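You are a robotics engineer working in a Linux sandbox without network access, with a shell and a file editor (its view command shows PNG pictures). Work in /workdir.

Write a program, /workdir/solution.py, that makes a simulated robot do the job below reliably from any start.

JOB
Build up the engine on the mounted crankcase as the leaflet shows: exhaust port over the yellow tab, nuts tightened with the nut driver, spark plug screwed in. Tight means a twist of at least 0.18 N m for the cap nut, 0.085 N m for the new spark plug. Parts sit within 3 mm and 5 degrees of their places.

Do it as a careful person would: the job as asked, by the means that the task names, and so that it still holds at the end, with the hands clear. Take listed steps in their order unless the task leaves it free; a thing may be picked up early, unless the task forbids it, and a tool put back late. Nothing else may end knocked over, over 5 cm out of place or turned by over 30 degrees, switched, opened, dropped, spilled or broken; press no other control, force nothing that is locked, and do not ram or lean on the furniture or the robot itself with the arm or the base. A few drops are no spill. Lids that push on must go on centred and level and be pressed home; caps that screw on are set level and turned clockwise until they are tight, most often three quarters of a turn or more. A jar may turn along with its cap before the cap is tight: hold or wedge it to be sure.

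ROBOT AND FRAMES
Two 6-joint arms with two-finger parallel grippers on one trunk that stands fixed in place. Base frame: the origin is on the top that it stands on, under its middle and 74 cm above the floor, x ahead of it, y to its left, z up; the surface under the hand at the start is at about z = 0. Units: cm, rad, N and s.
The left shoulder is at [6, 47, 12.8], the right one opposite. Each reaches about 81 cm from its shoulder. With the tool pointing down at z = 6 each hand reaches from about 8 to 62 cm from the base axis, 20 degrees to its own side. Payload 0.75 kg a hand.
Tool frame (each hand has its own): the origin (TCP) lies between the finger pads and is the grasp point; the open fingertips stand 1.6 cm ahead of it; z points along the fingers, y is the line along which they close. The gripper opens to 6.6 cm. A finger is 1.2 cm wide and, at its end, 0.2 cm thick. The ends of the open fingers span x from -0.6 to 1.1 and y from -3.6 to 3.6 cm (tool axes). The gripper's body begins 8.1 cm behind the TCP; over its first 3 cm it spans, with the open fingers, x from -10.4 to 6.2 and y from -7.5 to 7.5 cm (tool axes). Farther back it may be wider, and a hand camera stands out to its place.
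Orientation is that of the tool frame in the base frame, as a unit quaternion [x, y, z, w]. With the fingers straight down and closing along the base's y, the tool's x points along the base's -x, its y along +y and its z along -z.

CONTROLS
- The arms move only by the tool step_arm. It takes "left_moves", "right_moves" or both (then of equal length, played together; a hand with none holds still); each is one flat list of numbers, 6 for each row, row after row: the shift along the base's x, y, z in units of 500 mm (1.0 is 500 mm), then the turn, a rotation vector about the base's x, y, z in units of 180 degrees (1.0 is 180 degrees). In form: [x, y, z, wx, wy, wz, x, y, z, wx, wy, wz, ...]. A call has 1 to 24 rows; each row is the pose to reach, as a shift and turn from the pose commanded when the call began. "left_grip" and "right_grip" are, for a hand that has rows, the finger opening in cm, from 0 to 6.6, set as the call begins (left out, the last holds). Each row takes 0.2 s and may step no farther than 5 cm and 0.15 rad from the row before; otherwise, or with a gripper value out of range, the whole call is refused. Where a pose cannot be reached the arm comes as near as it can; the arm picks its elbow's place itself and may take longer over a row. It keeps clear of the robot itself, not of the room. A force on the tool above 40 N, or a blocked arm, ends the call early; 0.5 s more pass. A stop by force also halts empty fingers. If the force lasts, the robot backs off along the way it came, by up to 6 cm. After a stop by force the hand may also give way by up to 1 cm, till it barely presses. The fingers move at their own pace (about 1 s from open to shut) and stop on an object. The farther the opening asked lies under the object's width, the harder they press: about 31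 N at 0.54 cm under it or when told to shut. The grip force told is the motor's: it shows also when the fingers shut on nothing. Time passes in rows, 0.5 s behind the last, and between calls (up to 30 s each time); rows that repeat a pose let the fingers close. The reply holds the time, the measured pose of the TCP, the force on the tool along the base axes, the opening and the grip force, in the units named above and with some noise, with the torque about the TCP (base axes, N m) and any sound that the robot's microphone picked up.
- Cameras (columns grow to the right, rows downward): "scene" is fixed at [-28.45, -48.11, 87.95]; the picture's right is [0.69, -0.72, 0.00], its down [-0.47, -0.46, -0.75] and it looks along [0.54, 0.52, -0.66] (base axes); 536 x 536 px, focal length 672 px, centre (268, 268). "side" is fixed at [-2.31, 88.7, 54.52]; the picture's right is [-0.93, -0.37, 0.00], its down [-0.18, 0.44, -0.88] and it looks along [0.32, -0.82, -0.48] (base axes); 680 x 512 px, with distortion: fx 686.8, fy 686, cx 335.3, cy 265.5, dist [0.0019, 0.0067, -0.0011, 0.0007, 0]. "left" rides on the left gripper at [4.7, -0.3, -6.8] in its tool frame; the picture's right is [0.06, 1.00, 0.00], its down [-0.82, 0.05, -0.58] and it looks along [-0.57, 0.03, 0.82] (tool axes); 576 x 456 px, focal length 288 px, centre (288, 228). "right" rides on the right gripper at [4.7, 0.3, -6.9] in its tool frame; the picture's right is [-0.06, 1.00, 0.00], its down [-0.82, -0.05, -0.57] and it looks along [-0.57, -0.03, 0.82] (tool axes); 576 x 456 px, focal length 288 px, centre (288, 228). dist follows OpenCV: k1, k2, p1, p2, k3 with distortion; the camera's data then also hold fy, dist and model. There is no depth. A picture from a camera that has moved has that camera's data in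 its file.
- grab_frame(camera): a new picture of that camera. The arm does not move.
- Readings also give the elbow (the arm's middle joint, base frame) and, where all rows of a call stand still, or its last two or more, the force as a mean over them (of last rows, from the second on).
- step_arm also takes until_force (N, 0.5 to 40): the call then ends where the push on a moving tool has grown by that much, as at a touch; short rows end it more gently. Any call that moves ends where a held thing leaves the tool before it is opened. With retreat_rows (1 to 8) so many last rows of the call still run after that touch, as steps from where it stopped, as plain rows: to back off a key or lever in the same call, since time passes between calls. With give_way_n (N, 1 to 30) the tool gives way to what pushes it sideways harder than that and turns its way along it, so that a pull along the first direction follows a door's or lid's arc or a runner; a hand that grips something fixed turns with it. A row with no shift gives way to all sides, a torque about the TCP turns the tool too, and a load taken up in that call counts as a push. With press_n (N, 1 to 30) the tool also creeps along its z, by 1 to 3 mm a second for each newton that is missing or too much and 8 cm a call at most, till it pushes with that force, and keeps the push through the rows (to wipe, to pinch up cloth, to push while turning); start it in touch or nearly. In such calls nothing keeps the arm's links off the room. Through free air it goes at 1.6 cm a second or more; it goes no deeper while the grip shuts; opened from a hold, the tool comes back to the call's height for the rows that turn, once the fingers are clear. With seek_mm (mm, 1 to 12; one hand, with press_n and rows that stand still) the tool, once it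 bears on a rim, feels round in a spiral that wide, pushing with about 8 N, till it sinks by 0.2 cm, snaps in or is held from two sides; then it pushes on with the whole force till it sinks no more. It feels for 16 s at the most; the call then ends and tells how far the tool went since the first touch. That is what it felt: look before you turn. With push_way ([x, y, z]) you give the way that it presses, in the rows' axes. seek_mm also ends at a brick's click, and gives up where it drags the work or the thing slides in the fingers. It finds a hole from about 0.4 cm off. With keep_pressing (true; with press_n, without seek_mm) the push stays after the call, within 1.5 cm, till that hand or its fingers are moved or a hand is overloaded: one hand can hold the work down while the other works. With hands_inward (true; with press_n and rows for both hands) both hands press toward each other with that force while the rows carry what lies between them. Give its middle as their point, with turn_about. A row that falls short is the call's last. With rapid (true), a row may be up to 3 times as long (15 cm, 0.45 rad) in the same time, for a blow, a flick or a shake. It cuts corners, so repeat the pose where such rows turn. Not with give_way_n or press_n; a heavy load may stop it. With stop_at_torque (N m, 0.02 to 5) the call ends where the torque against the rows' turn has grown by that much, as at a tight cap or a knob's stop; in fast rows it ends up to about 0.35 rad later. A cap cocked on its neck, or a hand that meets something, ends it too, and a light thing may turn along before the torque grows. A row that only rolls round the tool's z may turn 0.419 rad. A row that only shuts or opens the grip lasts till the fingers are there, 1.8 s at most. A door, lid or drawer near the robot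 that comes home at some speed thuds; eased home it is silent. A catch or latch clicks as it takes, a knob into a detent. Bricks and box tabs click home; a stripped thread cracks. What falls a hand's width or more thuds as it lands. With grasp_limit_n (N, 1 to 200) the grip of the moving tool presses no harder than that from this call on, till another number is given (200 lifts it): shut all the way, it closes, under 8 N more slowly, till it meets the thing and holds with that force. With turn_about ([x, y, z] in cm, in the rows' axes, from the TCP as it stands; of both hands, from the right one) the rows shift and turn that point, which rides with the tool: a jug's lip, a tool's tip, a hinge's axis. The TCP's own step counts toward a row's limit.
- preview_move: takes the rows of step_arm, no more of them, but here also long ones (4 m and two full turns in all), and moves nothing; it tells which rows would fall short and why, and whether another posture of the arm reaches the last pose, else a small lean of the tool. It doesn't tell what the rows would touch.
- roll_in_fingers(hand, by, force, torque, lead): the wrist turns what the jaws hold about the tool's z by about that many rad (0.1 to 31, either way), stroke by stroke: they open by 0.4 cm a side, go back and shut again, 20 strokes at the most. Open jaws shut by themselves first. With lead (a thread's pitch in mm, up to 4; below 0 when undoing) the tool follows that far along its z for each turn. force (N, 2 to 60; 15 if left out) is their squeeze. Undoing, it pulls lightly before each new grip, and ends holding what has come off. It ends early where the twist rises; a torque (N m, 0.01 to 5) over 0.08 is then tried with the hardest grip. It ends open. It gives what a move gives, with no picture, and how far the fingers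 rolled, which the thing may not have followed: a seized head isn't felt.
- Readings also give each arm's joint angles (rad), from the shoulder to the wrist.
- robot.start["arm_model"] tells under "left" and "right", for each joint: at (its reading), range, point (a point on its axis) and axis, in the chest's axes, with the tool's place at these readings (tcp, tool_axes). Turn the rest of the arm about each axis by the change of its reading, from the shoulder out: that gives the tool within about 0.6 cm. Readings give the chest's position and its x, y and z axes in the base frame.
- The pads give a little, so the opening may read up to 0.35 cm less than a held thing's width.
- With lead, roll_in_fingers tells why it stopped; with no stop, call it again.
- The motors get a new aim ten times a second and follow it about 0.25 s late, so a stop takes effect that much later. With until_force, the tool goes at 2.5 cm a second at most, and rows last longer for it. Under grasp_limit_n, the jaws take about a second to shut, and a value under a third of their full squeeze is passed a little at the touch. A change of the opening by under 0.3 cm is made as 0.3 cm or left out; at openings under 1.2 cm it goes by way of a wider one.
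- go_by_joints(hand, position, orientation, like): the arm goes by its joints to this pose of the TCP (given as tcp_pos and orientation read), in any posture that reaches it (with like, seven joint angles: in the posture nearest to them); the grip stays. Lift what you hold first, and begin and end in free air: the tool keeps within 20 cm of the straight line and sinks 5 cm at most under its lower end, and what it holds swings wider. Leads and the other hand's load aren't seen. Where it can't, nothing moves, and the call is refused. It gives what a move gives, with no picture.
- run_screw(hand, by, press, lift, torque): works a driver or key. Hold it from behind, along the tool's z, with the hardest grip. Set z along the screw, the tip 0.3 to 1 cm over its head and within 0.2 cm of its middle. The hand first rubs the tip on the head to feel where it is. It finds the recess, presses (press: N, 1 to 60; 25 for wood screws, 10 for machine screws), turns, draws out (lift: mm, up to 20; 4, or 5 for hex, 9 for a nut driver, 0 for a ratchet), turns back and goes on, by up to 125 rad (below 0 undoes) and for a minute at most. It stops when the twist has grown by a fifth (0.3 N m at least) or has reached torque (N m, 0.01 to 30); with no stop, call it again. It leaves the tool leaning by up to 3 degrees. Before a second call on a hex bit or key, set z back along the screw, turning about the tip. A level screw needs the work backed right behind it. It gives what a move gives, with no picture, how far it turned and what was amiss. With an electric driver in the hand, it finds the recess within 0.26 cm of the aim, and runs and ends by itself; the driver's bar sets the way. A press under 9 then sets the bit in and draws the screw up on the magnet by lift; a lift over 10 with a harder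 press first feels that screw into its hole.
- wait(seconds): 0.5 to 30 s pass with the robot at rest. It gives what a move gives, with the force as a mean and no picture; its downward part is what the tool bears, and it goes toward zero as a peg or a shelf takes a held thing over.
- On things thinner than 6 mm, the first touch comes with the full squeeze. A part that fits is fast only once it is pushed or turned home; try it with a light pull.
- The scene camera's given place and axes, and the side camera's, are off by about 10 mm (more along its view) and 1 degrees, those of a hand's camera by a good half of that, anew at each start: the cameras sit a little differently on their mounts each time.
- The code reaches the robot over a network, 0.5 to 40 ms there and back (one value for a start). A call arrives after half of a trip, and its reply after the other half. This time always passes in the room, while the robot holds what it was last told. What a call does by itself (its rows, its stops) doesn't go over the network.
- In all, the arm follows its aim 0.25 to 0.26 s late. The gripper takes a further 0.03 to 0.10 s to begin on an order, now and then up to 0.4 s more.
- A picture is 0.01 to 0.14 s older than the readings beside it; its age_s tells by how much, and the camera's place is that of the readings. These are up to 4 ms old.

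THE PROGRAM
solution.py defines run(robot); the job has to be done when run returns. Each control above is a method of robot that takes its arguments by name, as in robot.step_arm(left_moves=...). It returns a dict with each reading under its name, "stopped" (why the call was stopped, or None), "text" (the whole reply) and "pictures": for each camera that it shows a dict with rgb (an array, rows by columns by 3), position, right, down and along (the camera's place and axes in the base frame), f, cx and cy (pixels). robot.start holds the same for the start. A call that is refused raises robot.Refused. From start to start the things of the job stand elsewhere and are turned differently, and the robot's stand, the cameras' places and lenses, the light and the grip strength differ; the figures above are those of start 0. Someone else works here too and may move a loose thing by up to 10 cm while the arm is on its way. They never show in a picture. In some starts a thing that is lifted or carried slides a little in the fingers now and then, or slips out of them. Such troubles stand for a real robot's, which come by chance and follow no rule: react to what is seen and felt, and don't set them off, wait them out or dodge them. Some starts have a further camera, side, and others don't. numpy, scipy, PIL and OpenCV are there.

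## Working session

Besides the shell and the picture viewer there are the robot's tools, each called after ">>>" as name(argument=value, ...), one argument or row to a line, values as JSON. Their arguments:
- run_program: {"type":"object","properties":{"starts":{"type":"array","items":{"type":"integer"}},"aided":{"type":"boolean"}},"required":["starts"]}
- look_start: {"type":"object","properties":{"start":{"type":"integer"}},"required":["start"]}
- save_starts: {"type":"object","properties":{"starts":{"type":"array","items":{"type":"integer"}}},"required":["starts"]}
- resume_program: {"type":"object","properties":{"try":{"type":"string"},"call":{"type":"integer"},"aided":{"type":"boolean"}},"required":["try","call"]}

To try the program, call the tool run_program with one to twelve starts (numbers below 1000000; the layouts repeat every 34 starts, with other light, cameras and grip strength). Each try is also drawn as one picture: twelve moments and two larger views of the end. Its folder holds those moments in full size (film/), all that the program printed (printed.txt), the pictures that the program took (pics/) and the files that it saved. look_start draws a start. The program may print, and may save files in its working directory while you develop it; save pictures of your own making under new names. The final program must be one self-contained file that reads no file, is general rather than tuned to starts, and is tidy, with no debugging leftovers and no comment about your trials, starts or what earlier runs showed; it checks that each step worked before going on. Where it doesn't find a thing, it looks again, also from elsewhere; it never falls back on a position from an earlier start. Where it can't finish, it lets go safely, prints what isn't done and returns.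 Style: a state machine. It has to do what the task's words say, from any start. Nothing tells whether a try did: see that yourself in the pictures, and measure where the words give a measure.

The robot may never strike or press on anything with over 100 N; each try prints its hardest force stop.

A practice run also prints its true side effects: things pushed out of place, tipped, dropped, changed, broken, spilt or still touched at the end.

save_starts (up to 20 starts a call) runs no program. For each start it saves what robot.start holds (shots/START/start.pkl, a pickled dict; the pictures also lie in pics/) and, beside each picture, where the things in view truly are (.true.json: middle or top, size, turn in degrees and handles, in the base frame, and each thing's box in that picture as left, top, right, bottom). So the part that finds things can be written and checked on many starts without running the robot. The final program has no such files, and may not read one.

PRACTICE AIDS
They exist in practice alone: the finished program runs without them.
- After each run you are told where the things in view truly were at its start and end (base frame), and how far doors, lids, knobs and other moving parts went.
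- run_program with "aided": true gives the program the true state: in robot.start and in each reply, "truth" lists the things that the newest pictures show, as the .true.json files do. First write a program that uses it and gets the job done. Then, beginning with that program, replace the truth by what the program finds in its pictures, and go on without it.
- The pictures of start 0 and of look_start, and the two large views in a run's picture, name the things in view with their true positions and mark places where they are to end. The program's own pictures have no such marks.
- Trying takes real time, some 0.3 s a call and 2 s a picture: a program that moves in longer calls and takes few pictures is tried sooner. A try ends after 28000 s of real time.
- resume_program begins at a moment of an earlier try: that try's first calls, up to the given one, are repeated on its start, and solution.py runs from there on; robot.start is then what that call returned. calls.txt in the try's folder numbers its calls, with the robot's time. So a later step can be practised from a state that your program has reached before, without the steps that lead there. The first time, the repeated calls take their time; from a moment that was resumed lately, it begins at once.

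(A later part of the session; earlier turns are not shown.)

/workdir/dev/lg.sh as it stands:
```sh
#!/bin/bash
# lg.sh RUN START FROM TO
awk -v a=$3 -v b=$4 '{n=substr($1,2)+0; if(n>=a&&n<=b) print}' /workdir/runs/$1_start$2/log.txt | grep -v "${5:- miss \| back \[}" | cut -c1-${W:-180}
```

```bash
cd /workdir; for s in 3 4 6 7 9 12 14 18 24 25 30 32; do echo "== $s"; grep -h "XPECK\|XHOLE\|XSTAND\|confirm stand\|confirm driver's\|TROUBLE" runs/018_start$s/log.txt | cut -c1-170; done
```

```text
== 3
[939 1464s] XPECK [0. 0.] [0.05 0.09 0.04] [ 0.04 -0.01] f 4.0
[946 1471s] XPECK [0.2 0. ] [0.21 0.47] [0.54 0.06] f 21.8
[951 1477s] XPECK [-0.2  0. ] [0.17 0.34] [0.25 0.21] f 18.4
[955 1481s] XPECK [0.1  0.17] [0.06 0.33] [0.24 0.2 ] f 18.0
[962 1489s] XPECK [-0.1  -0.17] [0.1  0.37] [ 0.07 -0.08] f 14.8
[966 1493s] XPECK [-0.1   0.17] [0.1  0.33] [0.14 0.2 ] f 13.3
[971 1498s] XPECK [ 0.1  -0.17] [0.09 0.36] [ 0.27 -0.05] f 18.1
[974 1501s] XSTAND truth [([28.9, -46.3, 2.0], -91.0)]
[983 1514s] XHOLE S [ 0. -0.] z 2.293 2.016 1.771 stop 0 end [ 0.12 -0.08] pitch 21.188
[986 1516s] XSTAND truth [([28.8, -46.3, 2.0], -91.0)]
[997 1530s] XHOLE H [0. 0.] z 2.286 2.033 1.744 stop 0 end [ 0.23 -0.05] pitch 21.091
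[1000 1533s] XSTAND truth [([28.8, -46.3, 2.0], -91.0)]
[1012 1549s] XHOLE S [-0.2   0.15] z 2.31 2.326 2.273 stop 0 end [ 0.34 -0.01] pitch 20.919
[1015 1551s] XSTAND truth [([28.8, -46.3, 2.0], -91.0)]
[1027 1566s] XHOLE H [-0.05 -0.25] z 2.369 2.316 2.264 stop 0 end [ 0.36 -0.28] pitch 20.943
[1030 1569s] XSTAND truth [([28.8, -46.3, 2.0], -91.0)]
[1081 1620s] TROUBLE the driver's stand is not where it was
[1086 1624s] TROUBLE the driver's stand is not where it was
[1091 1626s] TROUBLE the driver's stand is not where it was
== 4
[911 1443s] XPECK [0. 0.] [0.2  0.44] [ 0.2 -0. ] f 20.5
[918 1450s] XPECK [0.2 0. ] [0.16 0.46] [ 0.15 -0.03] f 8.3
[922 1454s] XPECK [-0.2  0. ] [0.2  0.49] [-0.15  0.01] f 9.8
[929 1461s] XPECK [0.1  0.17] [0.19 0.49] [0.05 0.28] f 19.3
[936 1469s] XPECK [-0.1  -0.17] [0.2  0.44] [ 0.16 -0.04] f 18.7
[939 1472s] XPECK [-0.1   0.17] [0.16 0.46] [-0.2   0.14] f 14.1
[946 1479s] XPECK [ 0.1  -0.17] [0.17 0.46] [ 0.23 -0.12] f 8.4
[949 1482s] XSTAND truth [([39.3, -43.0, 2.0], -112.0)]
[964 1500s] XHOLE S [-0. -0.] z 2.289 1.987 1.903 stop 0 end [0.07 0.  ] pitch -18.207
[967 1502s] XSTAND truth [([39.1, -42.9, 2.0], -112.0)]
[982 1520s] XHOLE H [ 0. -0.] z 2.282 2.332 2.304 stop 0 end [0.1  0.07] pitch -19.359
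[985 1523s] XSTAND truth [([39.1, -42.9, 2.0], -112.0)]
[996 1537s] XHOLE S [0.16 0.19] z 2.327 2.331 2.333 stop 0 end [0.27 0.19] pitch -19.443
[999 1540s] XSTAND truth [([39.1, -42.9, 2.0], -112.0)]
[1010 1554s] XHOLE H [-0.24  0.06] z 2.296 2.333 2.324 stop 0 end [-0.23  0.08] pitch -20.582
[1014 1559s] XSTAND truth [([39.1, -42.9, 2.0], -112.0)]
[1277 1827s] TROUBLE the nut driver does not go into its place
[1316 1865s] TROUBLE the driver's stand is not where it was
[1321 1868s] TROUBLE the driver's stand is not where it was
== 6
[891 1302s] XPECK [0. 0.] [-0.11 -0.15 -0.06] [-0.01 -0.  ] f 0.2
[897 1308s] XPECK [0.2 0. ] [0.25] [0.1  0.05] f 19.3
[902 1313s] XPECK [-0.2  0. ] [0.25 0.51] [-0.14 -0.01] f 18.9
[909 1320s] XPECK [0.1  0.17] [0.2  0.49] [0.08 0.12] f 19.2
[914 1326s] XPECK [-0.1  -0.17] [0.2  0.49] [-0.11 -0.13] f 19.8
[919 1331s] XPECK [-0.1   0.17] [0.17 0.46] [0.01 0.15] f 18.9
[926 1338s] XPECK [ 0.1  -0.17] [0.21 0.48] [ 0.09 -0.12] f 19.9
[929 1341s] XSTAND truth [([38.6, -44.8, 2.0], -61.0)]
[939 1354s] XHOLE S [-0. -0.] z 2.35 1.987 1.777 stop 0 end [-0.12 -0.02] pitch 11.517
[942 1357s] XSTAND truth [([38.3, -44.9, 2.0], -61.0)]
[954 1371s] XHOLE H [ 0. -0.] z 2.351 2.053 1.741 stop 0 end [-0.09  0.01] pitch 11.142
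[957 1374s] XSTAND truth [([38.1, -44.8, 2.0], -61.0)]
[966 1387s] XHOLE S [0.09 0.23] z 2.379 2.381 2.374 stop 0 end [0.29 0.24] pitch 9.501
[969 1389s] XSTAND truth [([38.1, -44.8, 2.0], -61.0)]
[977 1401s] XHOLE H [-0.25 -0.02] z 2.394 2.417 2.361 stop 0 end [-0.04 -0.02] pitch 8.842
[980 1404s] XSTAND truth [([38.0, -44.9, 2.0], -61.0)]
== 7
[930 1430s] TROUBLE the driver's stand is not where it was
[935 1433s] TROUBLE the driver's stand is not where it was
[940 1436s] TROUBLE the driver's stand is not where it was
[976 1483s] XPECK [0. 0.] [-0.06 -0.06 -0.11] [ 0.02 -0.03] f 3.4
[981 1488s] XPECK [0.2 0. ] [0.24 0.52] [0.5  0.11] f 19.7
[988 1496s] XPECK [-0.2  0. ] [0.21 0.47] [0.03 0.03] f 16.5
[995 1503s] XPECK [0.1  0.17] [0.15 0.39] [0.35 0.16] f 16.0
[1000 1508s] XPECK [-0.1  -0.17] [0.16 0.45] [-0.02 -0.18] f 14.9
[1006 1514s] XPECK [-0.1   0.17] [0.16 0.4 ] [0.18 0.21] f 18.1
[1013 1522s] XPECK [ 0.1  -0.17] [0.1  0.34] [0.29 0.04] f 17.8
[1018 1531s] XSTAND truth [([36.7, -40.3, 2.0], -107.0)]
[1028 1544s] XHOLE S [0. 0.] z 2.362 2.031 1.773 stop 0 end [0.11 0.02] pitch 0.478
[1031 1547s] XSTAND truth [([36.5, -40.3, 2.0], -107.0)]
[1039 1558s] XHOLE H [-0.  0.] z 2.37 2.028 1.655 stop 0 end [0.01 0.04] pitch 1.04
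[1043 1564s] XSTAND truth [([36.4, -40.3, 2.0], -107.0)]
[1050 1574s] XHOLE S [-0.   -0.25] z 2.372 2.075 1.64 stop 0 end [ 0.  -0.2] pitch 0.351
[1053 1577s] XSTAND truth [([36.3, -40.6, 2.0], -107.0)]
[1063 1591s] XHOLE H [0.23 0.1 ] z 2.387 2.381 2.308 stop 0 end [0.67 0.24] pitch -1.777
[1067 1596s] XSTAND truth [([36.3, -40.6, 2.0], -107.0)]
[1236 1785s] TROUBLE the driver's stand is not where it was
[1251 1816s] TROUBLE the nut driver can't be put in its place as it is held
== 9
[1037 1571s] XPECK [0. 0.] [0.3] [0.23 0.04] f 11.8
[1042 1576s] XPECK [0.2 0. ] [0.28] [ 0.26 -0.05] f 16.0
[1048 1582s] XPECK [-0.2  0. ] [0.29] [-0.18  0.01] f 13.0
[1053 1587s] XPECK [0.1  0.17] [0.29] [0.27 0.14] f 9.0
[1059 1593s] XPECK [-0.1  -0.17] [0.28] [ 0.05 -0.11] f 14.0
[1065 1599s] XPECK [-0.1   0.17] [0.28] [0.03 0.15] f 14.8
[1067 1601s] XPECK [ 0.1  -0.17] [0.28] [ 0.22 -0.08] f 12.4
[1070 1604s] XSTAND truth [([36.4, -42.9, 2.0], -104.0)]
[1080 1617s] XHOLE S [-0. -0.] z 2.387 2.027 1.775 stop 0 end [0.11 0.11] pitch 13.147
[1083 1620s] XSTAND truth [([36.5, -42.9, 2.0], -104.0)]
[1097 1637s] XHOLE H [0. 0.] z 2.404 2.419 2.414 stop 0 end [0.35 0.07] pitch 12.414
[1100 1639s] XSTAND truth [([36.5, -42.9, 2.0], -104.0)]
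[1111 1653s] XHOLE S [-0.14  0.21] z 2.448 2.426 2.391 stop 0 end [0.23 0.25] pitch 11.587
[1114 1656s] XSTAND truth [([36.5, -42.9, 2.0], -104.0)]
[1128 1673s] XHOLE H [-0.13 -0.21] z 2.435 2.421 2.338 stop 0 end [ 0.27 -0.07] pitch 10.603
[1131 1676s] XSTAND truth [([36.5, -42.9, 2.0], -104.0)]
== 12
[157 291s] TROUBLE the left arm was stopped on its way
[494 750s] TROUBLE the nut driver does not go into its place
[967 1423s] XPECK [0. 0.] [0.24 0.51] [0.01 0.02] f 19.1
[972 1428s] XPECK [0.2 0. ] [0.2  0.43] [0.26 0.08] f 22.1
[979 1436s] XPECK [-0.2  0. ] [0.19 0.47] [-0.18 -0.  ] f 24.2
[983 1440s] XPECK [0.1  0.17] [0.17 0.4 ] [0.18 0.1 ] f 23.7
[988 1446s] XPECK [-0.1  -0.17] [0.1  0.38] [-0.18 -0.1 ] f 20.3
[992 1450s] XPECK [-0.1   0.17] [0.11 0.38] [-0.01  0.14] f 22.8
[998 1456s] XPECK [ 0.1  -0.17] [0.09 0.37] [ 0.13 -0.12] f 21.2
[1001 1459s] XSTAND truth [([32.4, -44.5, 2.0], -100.0)]
[1008 1470s] XHOLE S [ 0. -0.] z 2.352 1.963 1.55 stop 0 end [-0.1  -0.02] pitch 13.322
[1011 1472s] XSTAND truth [([32.4, -44.6, 2.0], -100.0)]
[1020 1485s] XHOLE H [0. 0.] z 1.974 2.087 1.78 stop 0 end [ 0.01 -0.05] pitch 13.516
[1024 1490s] XSTAND truth [([32.3, -44.6, 2.0], -100.0)]
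[1038 1507s] XHOLE S [-0.25 -0.04] z 2.315 2.318 2.286 stop 0 end [0.24 0.14] pitch 14.892
[1041 1510s] XSTAND truth [([32.3, -44.7, 2.0], -100.0)]
[1053 1525s] XHOLE H [ 0.14 -0.21] z 2.169 2.185 2.135 stop 0 end [ 0.42 -0.02] pitch 13.559
[1057 1531s] XSTAND truth [([32.3, -44.7, 2.0], -100.0)]
== 14
[411 734s] TROUBLE the cap nut 3 is not where it was
[429 766s] TROUBLE the cap nut 3 is not where it was
== 18
[895 1379s] XPECK [0. 0.] [0.31] [ 0.   -0.04] f 15.6
[898 1382s] XPECK [0.2 0. ] [0.31] [ 0.3  -0.03] f 16.1
[904 1388s] XPECK [-0.2  0. ] [0.31] [-0.1  -0.02] f 15.8
[910 1394s] XPECK [0.1  0.17] [0.32] [0.07 0.17] f 10.1
[916 1400s] XPECK [-0.1  -0.17] [0.32] [-0.2  -0.16] f 10.6
[920 1404s] XPECK [-0.1   0.17] [0.28] [-0.06  0.11] f 14.7
[923 1407s] XPECK [ 0.1  -0.17] [0.3] [ 0.25 -0.18] f 15.0
[926 1410s] XSTAND truth [([40.1, -46.0, 2.0], -91.0)]
[938 1424s] XHOLE S [0. 0.] z 2.411 2.061 1.602 stop 0 end [-0.02  0.  ] pitch 13.438
[941 1427s] XSTAND truth [([40.2, -46.3, 2.0], -91.0)]
[950 1440s] XHOLE H [-0.  0.] z 2.387 2.406 2.374 stop 0 end [-0.07  0.09] pitch 13.759
[953 1442s] XSTAND truth [([40.2, -46.3, 2.0], -91.0)]
[967 1459s] XHOLE S [-0.02 -0.25] z 2.418 2.405 2.377 stop 0 end [ 0.12 -0.19] pitch 12.392
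[970 1462s] XSTAND truth [([40.1, -46.4, 2.0], -91.0)]
[978 1474s] XHOLE H [0.23 0.09] z 2.408 2.418 2.398 stop 0 end [0.3  0.09] pitch 13.038
[981 1476s] XSTAND truth [([40.2, -46.4, 2.0], -91.0)]
[1227 1724s] TROUBLE the nut driver does not go into its place
[1495 1996s] TROUBLE the nut driver does not go into its place
[1501 2002s] TROUBLE the driver's stand is not where it was
== 24
[535 774s] TROUBLE the nut driver does not go into its place
[766 1057s] TROUBLE the nut driver does not go into its place
[1120 1649s] TROUBLE the driver's stand is not where it was
[1125 1652s] TROUBLE the driver's stand is not where it was
[1130 1655s] TROUBLE the driver's stand is not where it was
[1157 1694s] TROUBLE the driver's stand is not where it was
[1174 1710s] XPECK [0. 0.] [0.23 0.5 ] [0.2  0.07] f 21.6
[1180 1716s] XPECK [0.2 0. ] [-0.07 -0.   -0.07] [ 0.16 -0.07] f 3.1
[1183 1720s] XPECK [-0.2  0. ] [0.24 0.52] [0.02 0.04] f 17.5
[1186 1724s] XPECK [0.1  0.17] [0.22 0.51] [0.23 0.23] f 18.5
[1189 1728s] XPECK [-0.1  -0.17] [0.22 0.48] [0.16 0.06] f 15.5
[1192 1731s] XPECK [-0.1   0.17] [0.21 0.47] [0.08 0.23] f 15.5
[1197 1736s] XPECK [ 0.1  -0.17] [0.18 0.4 ] [ 0.36 -0.01] f 17.2
[1201 1742s] XSTAND truth [([39.5, -40.1, 2.0], -116.0)]
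[1211 1755s] XHOLE S [ 0. -0.] z 2.259 2.079 1.61 stop 0 end [ 0.08 -0.03] pitch -8.167
[1215 1760s] XSTAND truth [([39.7, -40.0, 2.0], -116.0)]
[1225 1773s] XHOLE H [-0.  0.] z 2.328 2.319 2.265 stop 0 end [ 0.45 -0.04] pitch -6.802
[1228 1776s] XSTAND truth [([39.7, -40.0, 2.0], -116.0)]
[1239 1790s] XHOLE S [-0.21 -0.13] z 2.319 2.089 1.722 stop 0 end [-0.12 -0.14] pitch -4.7
[1242 1793s] XSTAND truth [([39.3, -40.2, 2.0], -116.0)]
[1256 1810s] XHOLE H [ 0.21 -0.14] z 2.373 2.392 2.356 stop 0 end [ 0.56 -0.11] pitch -2.609
[1259 1813s] XSTAND truth [([39.3, -40.2, 2.0], -116.0)]
[1369 1933s] TROUBLE the driver's stand is not where it was
[1396 1970s] TROUBLE the right arm was stopped on its way
[1416 1996s] TROUBLE no hand can take the spark plug as it lies
[1424 2010s] TROUBLE no hand can take the spark plug as it lies
== 25
[997 1515s] XPECK [0. 0.] [-0.15 -0.14  0.03] [ 0.11 -0.01] f 1.1
[1002 1521s] XPECK [0.2 0. ] [0.35] [0.34 0.  ] f 5.9
[1007 1526s] XPECK [-0.2  0. ] [0.38] [-0.12 -0.02] f 6.6
[1011 1530s] XPECK [0.1  0.17] [0.35] [0.25 0.21] f 7.4
[1017 1536s] XPECK [-0.1  -0.17] [0.36] [ 0.   -0.22] f 6.1
[1022 1540s] XPECK [-0.1   0.17] [0.38] [-0.07  0.21] f 7.6
[1028 1546s] XPECK [ 0.1  -0.17] [0.36] [ 0.31 -0.17] f 8.8
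[1031 1549s] XSTAND truth [([50.0, -32.3, 2.0], -97.0)]
[1043 1563s] XHOLE S [-0.  0.] z 2.115 1.956 1.636 stop 0 end [ 0.05 -0.15] pitch 45.313
[1046 1566s] XSTAND truth [([50.1, -32.4, 2.0], -97.0)]
[1055 1578s] XHOLE H [-0. -0.] z 1.992 1.884 1.633 stop 0 end [ 0.04 -0.05] pitch 45.293
[1058 1581s] XSTAND truth [([50.1, -32.5, 2.0], -98.0)]
[1066 1592s] XHOLE S [0.25 0.05] z 2.456 2.45 2.441 stop 0 end [0.46 0.01] pitch 45.942
[1069 1595s] XSTAND truth [([50.2, -32.4, 2.0], -98.0)]
[1077 1606s] XHOLE H [-0.14  0.2 ] z 2.449 1.986 1.645 stop 0 end [-0.11  0.04] pitch 45.836
[1080 1609s] XSTAND truth [([50.2, -32.4, 2.0], -98.0)]
== 30
[322 525s] TROUBLE the fingers did not close on the cap nut 4 as they should
[346 557s] TROUBLE the fingers did not close on the cap nut 4 as they should
[370 588s] TROUBLE the fingers did not close on the cap nut 4 as they should
[395 619s] TROUBLE the fingers did not close on the cap nut 4 as they should
[420 650s] TROUBLE the fingers did not close on the cap nut 4 as they should
== 32
[163 293s] TROUBLE the left arm was stopped on its way
[374 615s] TROUBLE the cap nut 4 can't be put in its place as it is held
[624 986s] TROUBLE the nut driver does not go into its place
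[681 1047s] TROUBLE the nut driver does not go into its place
[734 1104s] TROUBLE the nut driver does not go into its place
[1032 1486s] TROUBLE the nut driver does not go into its place
[1210 1705s] TROUBLE the nut driver does not go into its place
[1323 1893s] XPECK [0. 0.] [-0.05  0.04 -0.02] [ 0.04 -0.  ] f 2.5
[1330 1901s] XPECK [0.2 0. ] [0.25 0.54] [ 0.45 -0.12] f 19.6
[1333 1904s] XPECK [-0.2  0. ] [0.26] [-0.13  0.05] f 9.5
[1336 1908s] XPECK [0.1  0.17] [0.25] [0.28 0.18] f 13.9
[1342 1914s] XPECK [-0.1  -0.17] [0.25 0.51] [ 0.07 -0.09] f 19.2
[1345 1918s] XPECK [-0.1   0.17] [0.25] [0.02 0.21] f 11.7
[1349 1922s] XPECK [ 0.1  -0.17] [0.25] [ 0.21 -0.17] f 15.1
[1352 1924s] XSTAND truth [([38.3, -49.4, 2.0], -83.0)]
[1365 1941s] XHOLE S [-0.  0.] z 2.356 2.055 1.755 stop 0 end [ 0.07 -0.1 ] pitch -15.205
[1368 1944s] XSTAND truth [([38.3, -49.5, 2.0], -83.0)]
[1378 1957s] XHOLE H [-0. -0.] z 2.13 2.173 1.822 stop 0 end [ 0.01 -0.07] pitch -14.81
[1381 1960s] XSTAND truth [([38.2, -49.5, 2.0], -83.0)]
[1388 1970s] XHOLE S [0.25 0.03] z 2.348 2.076 1.766 stop 0 end [ 0.29 -0.08] pitch -14.585
[1391 1974s] XSTAND truth [([38.4, -49.5, 2.0], -83.0)]
[1402 1988s] XHOLE H [-0.13  0.21] z 2.363 2.371 2.323 stop 0 end [0.01 0.2 ] pitch -14.831
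[1405 1990s] XSTAND truth [([38.4, -49.5, 2.0], -83.0)]
```

```bash
cd /workdir/dev; cat w10.py; cat harness.py; sed -n 1,200p ../src/c_view.py
```

```text
from rv import *
for run in sys.argv[1:]:
    run='018_start'+run; print('\n=====',run); on=False; out=[]
    L=list(log(run))
    for i,(n,l) in enumerate(L):
        if l.startswith('== take'): print('\n',n,l[8:],end=': ')
        if l.startswith('in hand') and 'truth' in L[i-1][1]:
            t=nums(L[i-1][1]); v=nums(l)
            print('%d:%.1f/%.1f(%.2f)'%(n,t[-1]-t[2],v[2],v[6]),end=' ')
"""development harness: call counting, tracing, snapshots"""
import sys,os,pickle,time,importlib.util,traceback,json,gzip
import numpy as np
np.set_printoptions(suppress=True,linewidth=200,precision=2)
sys.path[:0]=['/workdir','/workdir/dev']
class Proxy:
    def __init__(s,robot,n=0): s._r=robot; s.start=robot.start; s.Refused=robot.Refused; s.n=n; s.truth={}; s.t=robot.start.get('time',0); s.f=open('log.txt','w'); s.note(robot.start); s.t0=time.time()
    def note(s,o):
        s.t=o.get('time',s.t)
        if o.get('truth'): s.last_truth=o['truth']
    def __getattr__(s,name):
        fn=getattr(s._r,name)
        def call(**a):
            s.n+=1; o=fn(**a); s.note(o)
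            if name not in('step_arm','grab_frame','go_by_joints') or o.get('stopped') or 'press_n' in a:
                extra=[l for l in o['text'].split('\n') if not l.startswith(('left','right','chest','time'))]
                s.trace('  >',name,{k:v for k,v in a.items() if 'moves' not in k},'|',o.get('stopped'),'|',' '.join(extra)[:400])
            elif 'sound' in o['text']: s.trace('  > sound',[l for l in o['text'].split('\n') if 'sound' in l])
            return o
        return call
    def trace(s,*a):
        print('[%d %.0fs]'%(s.n,s.t),*[round(float(x),3) if isinstance(x,(float,np.floating)) else x for x in a],file=s.f,flush=True)
def load_module():
    import build,types
    m=types.ModuleType('eng'); sys.modules['eng']=m; src=build.source(); open('eng_used.py','w').write(src); exec(compile(src,os.path.abspath('eng_used.py'),'exec'),m.__dict__); return m
def snapshot(job,rob,name):
    for a in job.arms: a.robot=None
    try: pickle.dump((job,rob.n),open(f'snap_{name}.pkl','wb'))
    finally:
        for a in job.arms: a.robot=rob
    rob.trace('SNAP',name,'call',rob.n,'real %.0f'%(time.time()-rob.t0))
def restore(robot,path):
    job,n=pickle.load(open(path,'rb')); rob=Proxy(robot,n)
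    for a in job.arms: a.robot=rob
    return job,rob
def start_number(): return int(os.getcwd().split('start')[-1].split('_')[0].split('/')[0])
def true_things(n):
    import glob
    T={}
    for f in glob.glob(f'/workdir/shots/{n%34}/pics/*.true.json'):
        for t in json.load(open(f))['things']: T[t['name'],tuple(t['centre'])]=t
    return list(T.values())

def record_moves(E):
    """log each play for the friction model"""
    play=E.Arm.play; f=open('moves.pkl','wb')
    def p(s,aims,grip=None,**o):
        q0=s.q.copy(); a0=s.ideal_joints(s.aim); r=play(s,aims,grip,**o)
        pickle.dump(dict(side=s.side,n=s.robot.n,q0=q0,a0=a0,aims=np.array([s.ideal_joints(a) for a in aims]),q=s.q.copy(),stop=r,opt=o,grip=grip,width=s.width,force=s.force,moment=s.reply[s.side+'_moment']),f); f.flush(); return r
    E.Arm.play=p


# ----------------------------------------------------------------------------- pictures

FOCAL, CENTRE, COLUMNS, ROWS = 288.0, vec(287.5, 227.5), 576, 456
LENS = np.array([[FOCAL, 0, CENTRE[0]], [0, FOCAL, CENTRE[1]], [0, 0, 1]])
PIXELS = np.stack(np.meshgrid(np.arange(COLUMNS), np.arange(ROWS)), -1).astype(np.float32)
TIP_Z = 1.6
TIP = vec(0.35, 0, TIP_Z)


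def hand_at(point, yaw, pitch=0.0, lean=0.0):
    """The tool pose that has the middle of the fingertips at a point."""
    R = pointing_down(yaw, pitch, lean)
    return Pose(point - R @ TIP, R)


def pivot(angle):
    """A turn about the line between the fingertips, in the tool's frame."""
    return Pose(TIP, turn(angle * Y)) @ Pose(-TIP)


def camera_pose(picture):
    u, _, vt = np.linalg.svd(np.array([picture["right"], picture["down"], picture["along"]], float).T)
    return Pose(picture["position"], u @ vt)


def project(camera, points):
    local = camera.local(points)
    return FOCAL * local[..., :2] / np.maximum(local[..., 2:], 0.5) + CENTRE


def sample(image, pixels):
    """The image's values at pixel places (rows by columns by 2)."""
    pixels = np.asarray(pixels, np.float32)
    return cv2.remap(image, pixels[..., 0], pixels[..., 1], cv2.INTER_LINEAR, borderMode=cv2.BORDER_REPLICATE)


def finger_edges(width, side):
    """Start and end of a finger's three outer edges as its camera sees them (tool frame)."""
    inner, outer = side * width / 2, side * (width / 2 + 0.11)
    top, low = vec(0.854, inner, TIP_Z), vec(-0.161, inner, TIP_Z)
    back = vec(0.854, outer, TIP_Z)
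    along_back, along_low = vec(0.191, side * 0.467, -1), vec(-0.36, side * 0.1, -1)
    return [(back + 0.15 * along_back, back + 3.0 * along_back),
            (low + 0.2 * (top - low), top + 0.15 * (low - top)),
            (low + 4.5 * along_low, low + 0.2 * along_low)]


class View:
    """A picture of a hand camera, with the arm's posture when it was taken."""

    def __init__(self, arm, picture):
        self.arm, self.width = arm, arm.width
        self.rgb = np.ascontiguousarray(picture["rgb"], np.uint8)
        self.read, self.given = arm.read.moved(-arm.bias), camera_pose(picture)
        self.place()

    def place(self, margin=5):
        """Takes the camera's pose and the fingers' outline from the arm's calibration."""
        self.q = self.arm.ideal_joints(self.given @ self.arm.mount.inv())
        self.tool, self.camera = self.arm.tool_at(self.q), self.arm.camera_at(self.q)
        hidden = np.zeros((ROWS, COLUMNS), np.uint8)
        for side in (-1, 1):
            (back, far_back), _, (far_low, low) = (project(self.arm.camera_on_tool(), np.array(edge))
                                                   for edge in finger_edges(self.width, side))
            knuckle = far_back + 0.15 * (far_back - back)
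            outline = [back - 0.06 * (far_back - back), knuckle, knuckle + (side * 200, -12), knuckle + (side * 900, 200),
                       low + 4 * (far_low - low), low - 0.05 * (far_low - low)]
            cv2.fillPoly(hidden, [np.round(outline).astype(np.int32)], 1)
        self.free = 1 - cv2.dilate(hidden, np.ones((2 * margin + 1,) * 2, np.uint8))
        self.free[[0, 1, -2, -1]] = self.free[:, [0, 1, -2, -1]] = 0

    def project(self, points):
        return project(self.camera, points)

    def shows(self, pixels):
        column, row = np.moveaxis(np.clip(np.round(pixels), 0, (COLUMNS - 1, ROWS - 1)).astype(int), -1, 0)
        return self.free[row, column] > 0

    def rays(self, pixels):
        return unit(np.concatenate([(pixels - CENTRE) / FOCAL, np.ones_like(pixels[..., :1])], -1) @ self.camera.R.T)

    def weight(self):
        """How well each pixel shows the table: steeply from above is best."""
        steep = np.maximum(-self.rays(PIXELS[4::8, 4::8])[..., 2] - 0.45, 0).astype(np.float32) / 0.55
        return cv2.resize(steep, (COLUMNS, ROWS)) * self.free

    def colours(self, points):
        """The logarithms of the colours at points."""
        return np.log(sample(self.rgb, self.project(points)[None])[0] + 12.0)

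    def paint(self, image, points, value):
        """Fills what the hull of some points covers."""
        points = points[self.camera.local(points)[:, 2] > 1]
        if len(points) > 2:
            cv2.fillConvexPoly(image, cv2.convexHull(self.project(points).round().astype(np.int32)), value)


def find_edges(image, pixels, normals, reach, polarity=0):
    """How far along each normal the best edge lies, and its contrast. Polarity 1 asks for dark to light."""
    steps = np.arange(-reach - 1.5, reach + 1.6, 0.5)
    along = normals[:, ::-1] * (1, -1)
    profile = sum(sample(image, (pixels + k * along)[:, None] + steps[:, None] * normals[:, None]).astype(np.float32)
                  for k in (-1, 0, 1)) / 3
    rise = profile[:, 4:] - profile[:, :-4]
    contrast = np.maximum(polarity * rise.mean(-1), 0) if polarity else np.sqrt((rise ** 2).mean(-1))
    left, middle, right = contrast[:, :-2], contrast[:, 1:-1], contrast[:, 2:]
    steps = steps[3:-3]
    score = np.where((middle >= left) & (middle > right), np.sqrt(middle) * np.exp(-0.5 * (steps / reach) ** 2), 0)
    pick = np.arange(len(pixels)), score.argmax(1)
    bend = np.minimum(left[pick] - 2 * middle[pick] + right[pick], -1e-3)
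    return steps[pick[1]] + np.clip(0.25 * (left[pick] - right[pick]) / bend, -0.3, 0.3), middle[pick] * (score[pick] > 0)


def image_normals(camera, points, tangents):
    pixels = project(camera, points)
    along = unit(project(camera, points + 0.05 * tangents) - pixels)
    return pixels, along[:, ::-1] * (1, -1)


def pixel_gradient(camera, points):
    """How the pixel of each point moves with the point (n by 2 by 3)."""
    local = camera.local(points)
    depth = np.maximum(local[:, 2], 0.5)[:, None]
    return FOCAL / depth[..., None] * (camera.R.T[:2] - (local[:, :2] / depth)[..., None] * camera.R[:, 2])
```

```bash
cd /workdir/dev; W=200 ./lg.sh 018 24 435 540
```

```text
[437 653s] probe [0.02 0.06 2.01] asked 0.87 [ 8.5 11.1 12.1]
[441 665s] probe [-0.08  0.45  1.95] asked 0.3 [-6.3 -7.4  7.9]
[441 665s] XNUT 0 G 0 z 2.011 1.999 1.95 f 1.3 stop 0 fit [0. 0. 0.] 0.0 0.0 0.0 end [-0.08  0.45] pitch -29.491 y [-0.89 -0.46] right
[442 666s] carry 0.952
[444 667s]    truth [29.9, -0.2, 25.6] [18.7, 32.6] yaw -122.0 tilt 1 mine [29.85 -0.27 27.57]
[444 667s] in hand [0.05 0.03 0.04] [-0.    0.45  0.37] 0.308 60.993 2.52
[444 667s] head [-0.05 -0.03 -0.04] 0.237 0.75 53.969
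[444 667s] XCH [0.05 0.03 0.04] [-0.    0.45  0.37]
[455 678s] probe [0.02 0.04 1.97] asked 0.77 [ 7.9 10.9 12.3]
[458 685s] probe [-0.07  0.43  1.82] asked 0.3 [ 1.9  3.  19.2]
[458 685s] XNUT 0 H 0 z 1.969 1.886 1.818 f 1.0 stop 0 fit [0. 0. 0.] 0.0 0.0 0.0 end [-0.07  0.43] pitch -29.859 y [-0.88 -0.48] right
[459 686s] carry 0.922
[461 688s]    truth [29.8, -0.2, 25.7] [18.8, 32.7] yaw -122.0 tilt 1 mine [29.77 -0.26 27.53]
[461 688s] in hand [ 0.19  0.   -0.08] [-0.05  1.59 -0.03] 0.341 67.562 2.52
[461 688s] head [-0.02 -0.04 -0.04] 0.066 0.729 51.007
[461 688s] XCH [ 0.19  0.   -0.08] [-0.05  1.59 -0.03]
[470 697s] probe [ 0.06 -0.03  1.85] asked 0.77 [ 8.1 11.2 11.5]
[472 702s] probe [0.27 0.47 1.74] asked 0.3 [ 4.1  7.3 20.1]
[472 702s] XNUT 0 B 0 z 1.853 1.836 1.74 f -8.1 stop 0 fit [0. 0. 0.] 0.0 0.0 0.0 end [0.27 0.47] pitch -32.297 y [-0.85  0.52] right
[473 703s] carry 0.916
[476 707s]    truth [29.9, -0.3, 25.8] [18.8, 32.7] yaw -122.0 tilt 2 mine [29.81 -0.32 27.51]
[476 707s] in hand [ 0.47 -0.01 -0.02] [-0.11  3.14 -0.27] 0.34 67.356 2.52
[476 707s] head [-0.02 -0.04 -0.02] 0.189 0.684 34.196
[476 707s] XCH [ 0.47 -0.01 -0.02] [-0.11  3.14 -0.27]
[484 715s] probe [0.01 0.06 1.48] asked 0.8 [ 8.9 10.9 10.3]
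[486 718s]    truth [29.8, -0.3, 24.2] [17.2, 31.1] yaw 178.0 tilt 1 mine [29.74 -0.37 25.68]
[486 718s] in hand [ 0.19 -0.01 -0.03] [-0.17  0.37 -0.77] 0.313 59.175 2.52
[486 718s] stands in [ 0.01 -0.07  1.4 ] [  1.85  -0.02 -59.18]
[487 720s] carry 1.028
[489 722s]    truth [29.9, 0.0, 26.2] [19.2, 33.1] yaw -123.0 tilt 1 mine [29.86 -0.18 27.61]
[489 722s] in hand [-0.13 -0.01  0.08] [ 0.26 -0.34  0.6 ] 0.36 72.057 2.52
[489 722s] head [ 0.   -0.07 -0.02] -0.084 0.929 13.0
[500 733s] probe [-0.1   0.05  2.6 ] asked 0.8 [ 7.6  8.6 14.9]
[502 736s]    truth [29.8, -0.2, 25.4] [18.5, 32.3] yaw 178.0 tilt 1 mine [29.73 -0.32 26.76]
[502 736s] in hand [-0.   -0.05  0.16] [ 0.25 -0.84 -0.25] 0.312 63.071 2.52
[502 736s] stands in [0.28 0.35 2.44] [  4.78  -0.29 -59.86]
[503 738s] carry 1.004
[505 739s]    truth [29.9, -0.2, 26.4] [19.4, 33.4] yaw -122.0 tilt 4 mine [29.88 -0.25 27.63]
[505 739s] in hand [ 0.23  0.03 -0.24] [-0.11  2.47  0.33] 0.346 67.722 2.52
[505 739s] head [-0.03 -0.04 -0.02] -0.156 0.942 20.733
[518 752s] probe [-0.09  0.12  2.47] asked 0.8 [ 7.   8.1 13.6]
[520 755s]    truth [29.8, -0.2, 24.2] [17.2, 31.1] yaw 178.0 tilt 1 mine [29.72 -0.32 25.38]
[520 755s] in hand [ 0.1  -0.02 -0.09] [ 0.13  1.06 -0.06] 0.312 60.832 2.52
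[520 755s] stands in [ 0.04 -0.02  1.2 ] [  0.96  -0.17 -59.81]
[521 758s] carry 1.141
[523 759s]    truth [29.9, -0.2, 26.3] [19.4, 33.2] yaw -122.0 tilt 1 mine [29.88 -0.26 27.57]
[523 759s] in hand [0.21 0.03 0.07] [-0.1   0.93  0.2 ] 0.367 71.871 2.52
[523 759s] head [0. 0. 0.] 0.0 0.0 0.0
[532 768s] probe [-0.05  0.13  2.28] asked 0.8 [ 8.4  9.5 12.4]
[534 771s]    truth [29.8, -0.3, 25.4] [18.5, 32.3] yaw 178.0 tilt 1 mine [29.77 -0.33 26.44]
[534 771s] in hand [ 0.05 -0.02  0.05] [ 0.06 -0.11 -0.13] 0.293 56.046 2.52
[534 771s] stands in [0.2  0.23 2.24] [  3.37   0.14 -59.92]
[535 774s] TROUBLE the nut driver does not go into its place
[535 774s] == recover tighten cap nut 1
[536 774s]    anchor [-0.41  0.    0.21] [ 0.04 -0.34 -0.17]
[537 775s]    anchor [0.03 0.01 0.04] [ 0.17 -0.21  0.18]
[538 775s]    truth [29.9, -0.2, 26.6] [19.6, 33.6] yaw -122.0 tilt 3 mine [29.88 -0.25 27.65]
[538 775s] in hand [0.24 0.01 0.  ] [-0.04  1.15  0.08] 0.387 71.986 2.52
[538 775s] == put tighten cap nut 1
[538 775s] carry 1.242
[540 777s]    truth [29.9, -0.1, 26.2] [19.2, 33.2] yaw -122.0 tilt 2 mine [29.84 -0.14 27.14]
[540 777s] in hand [ 0.05  0.   -0.02] [-0.05  0.48 -0.04] 0.36 71.313 2.52
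[540 777s] head [0. 0. 0.] 0.0 0.0 0.0
```

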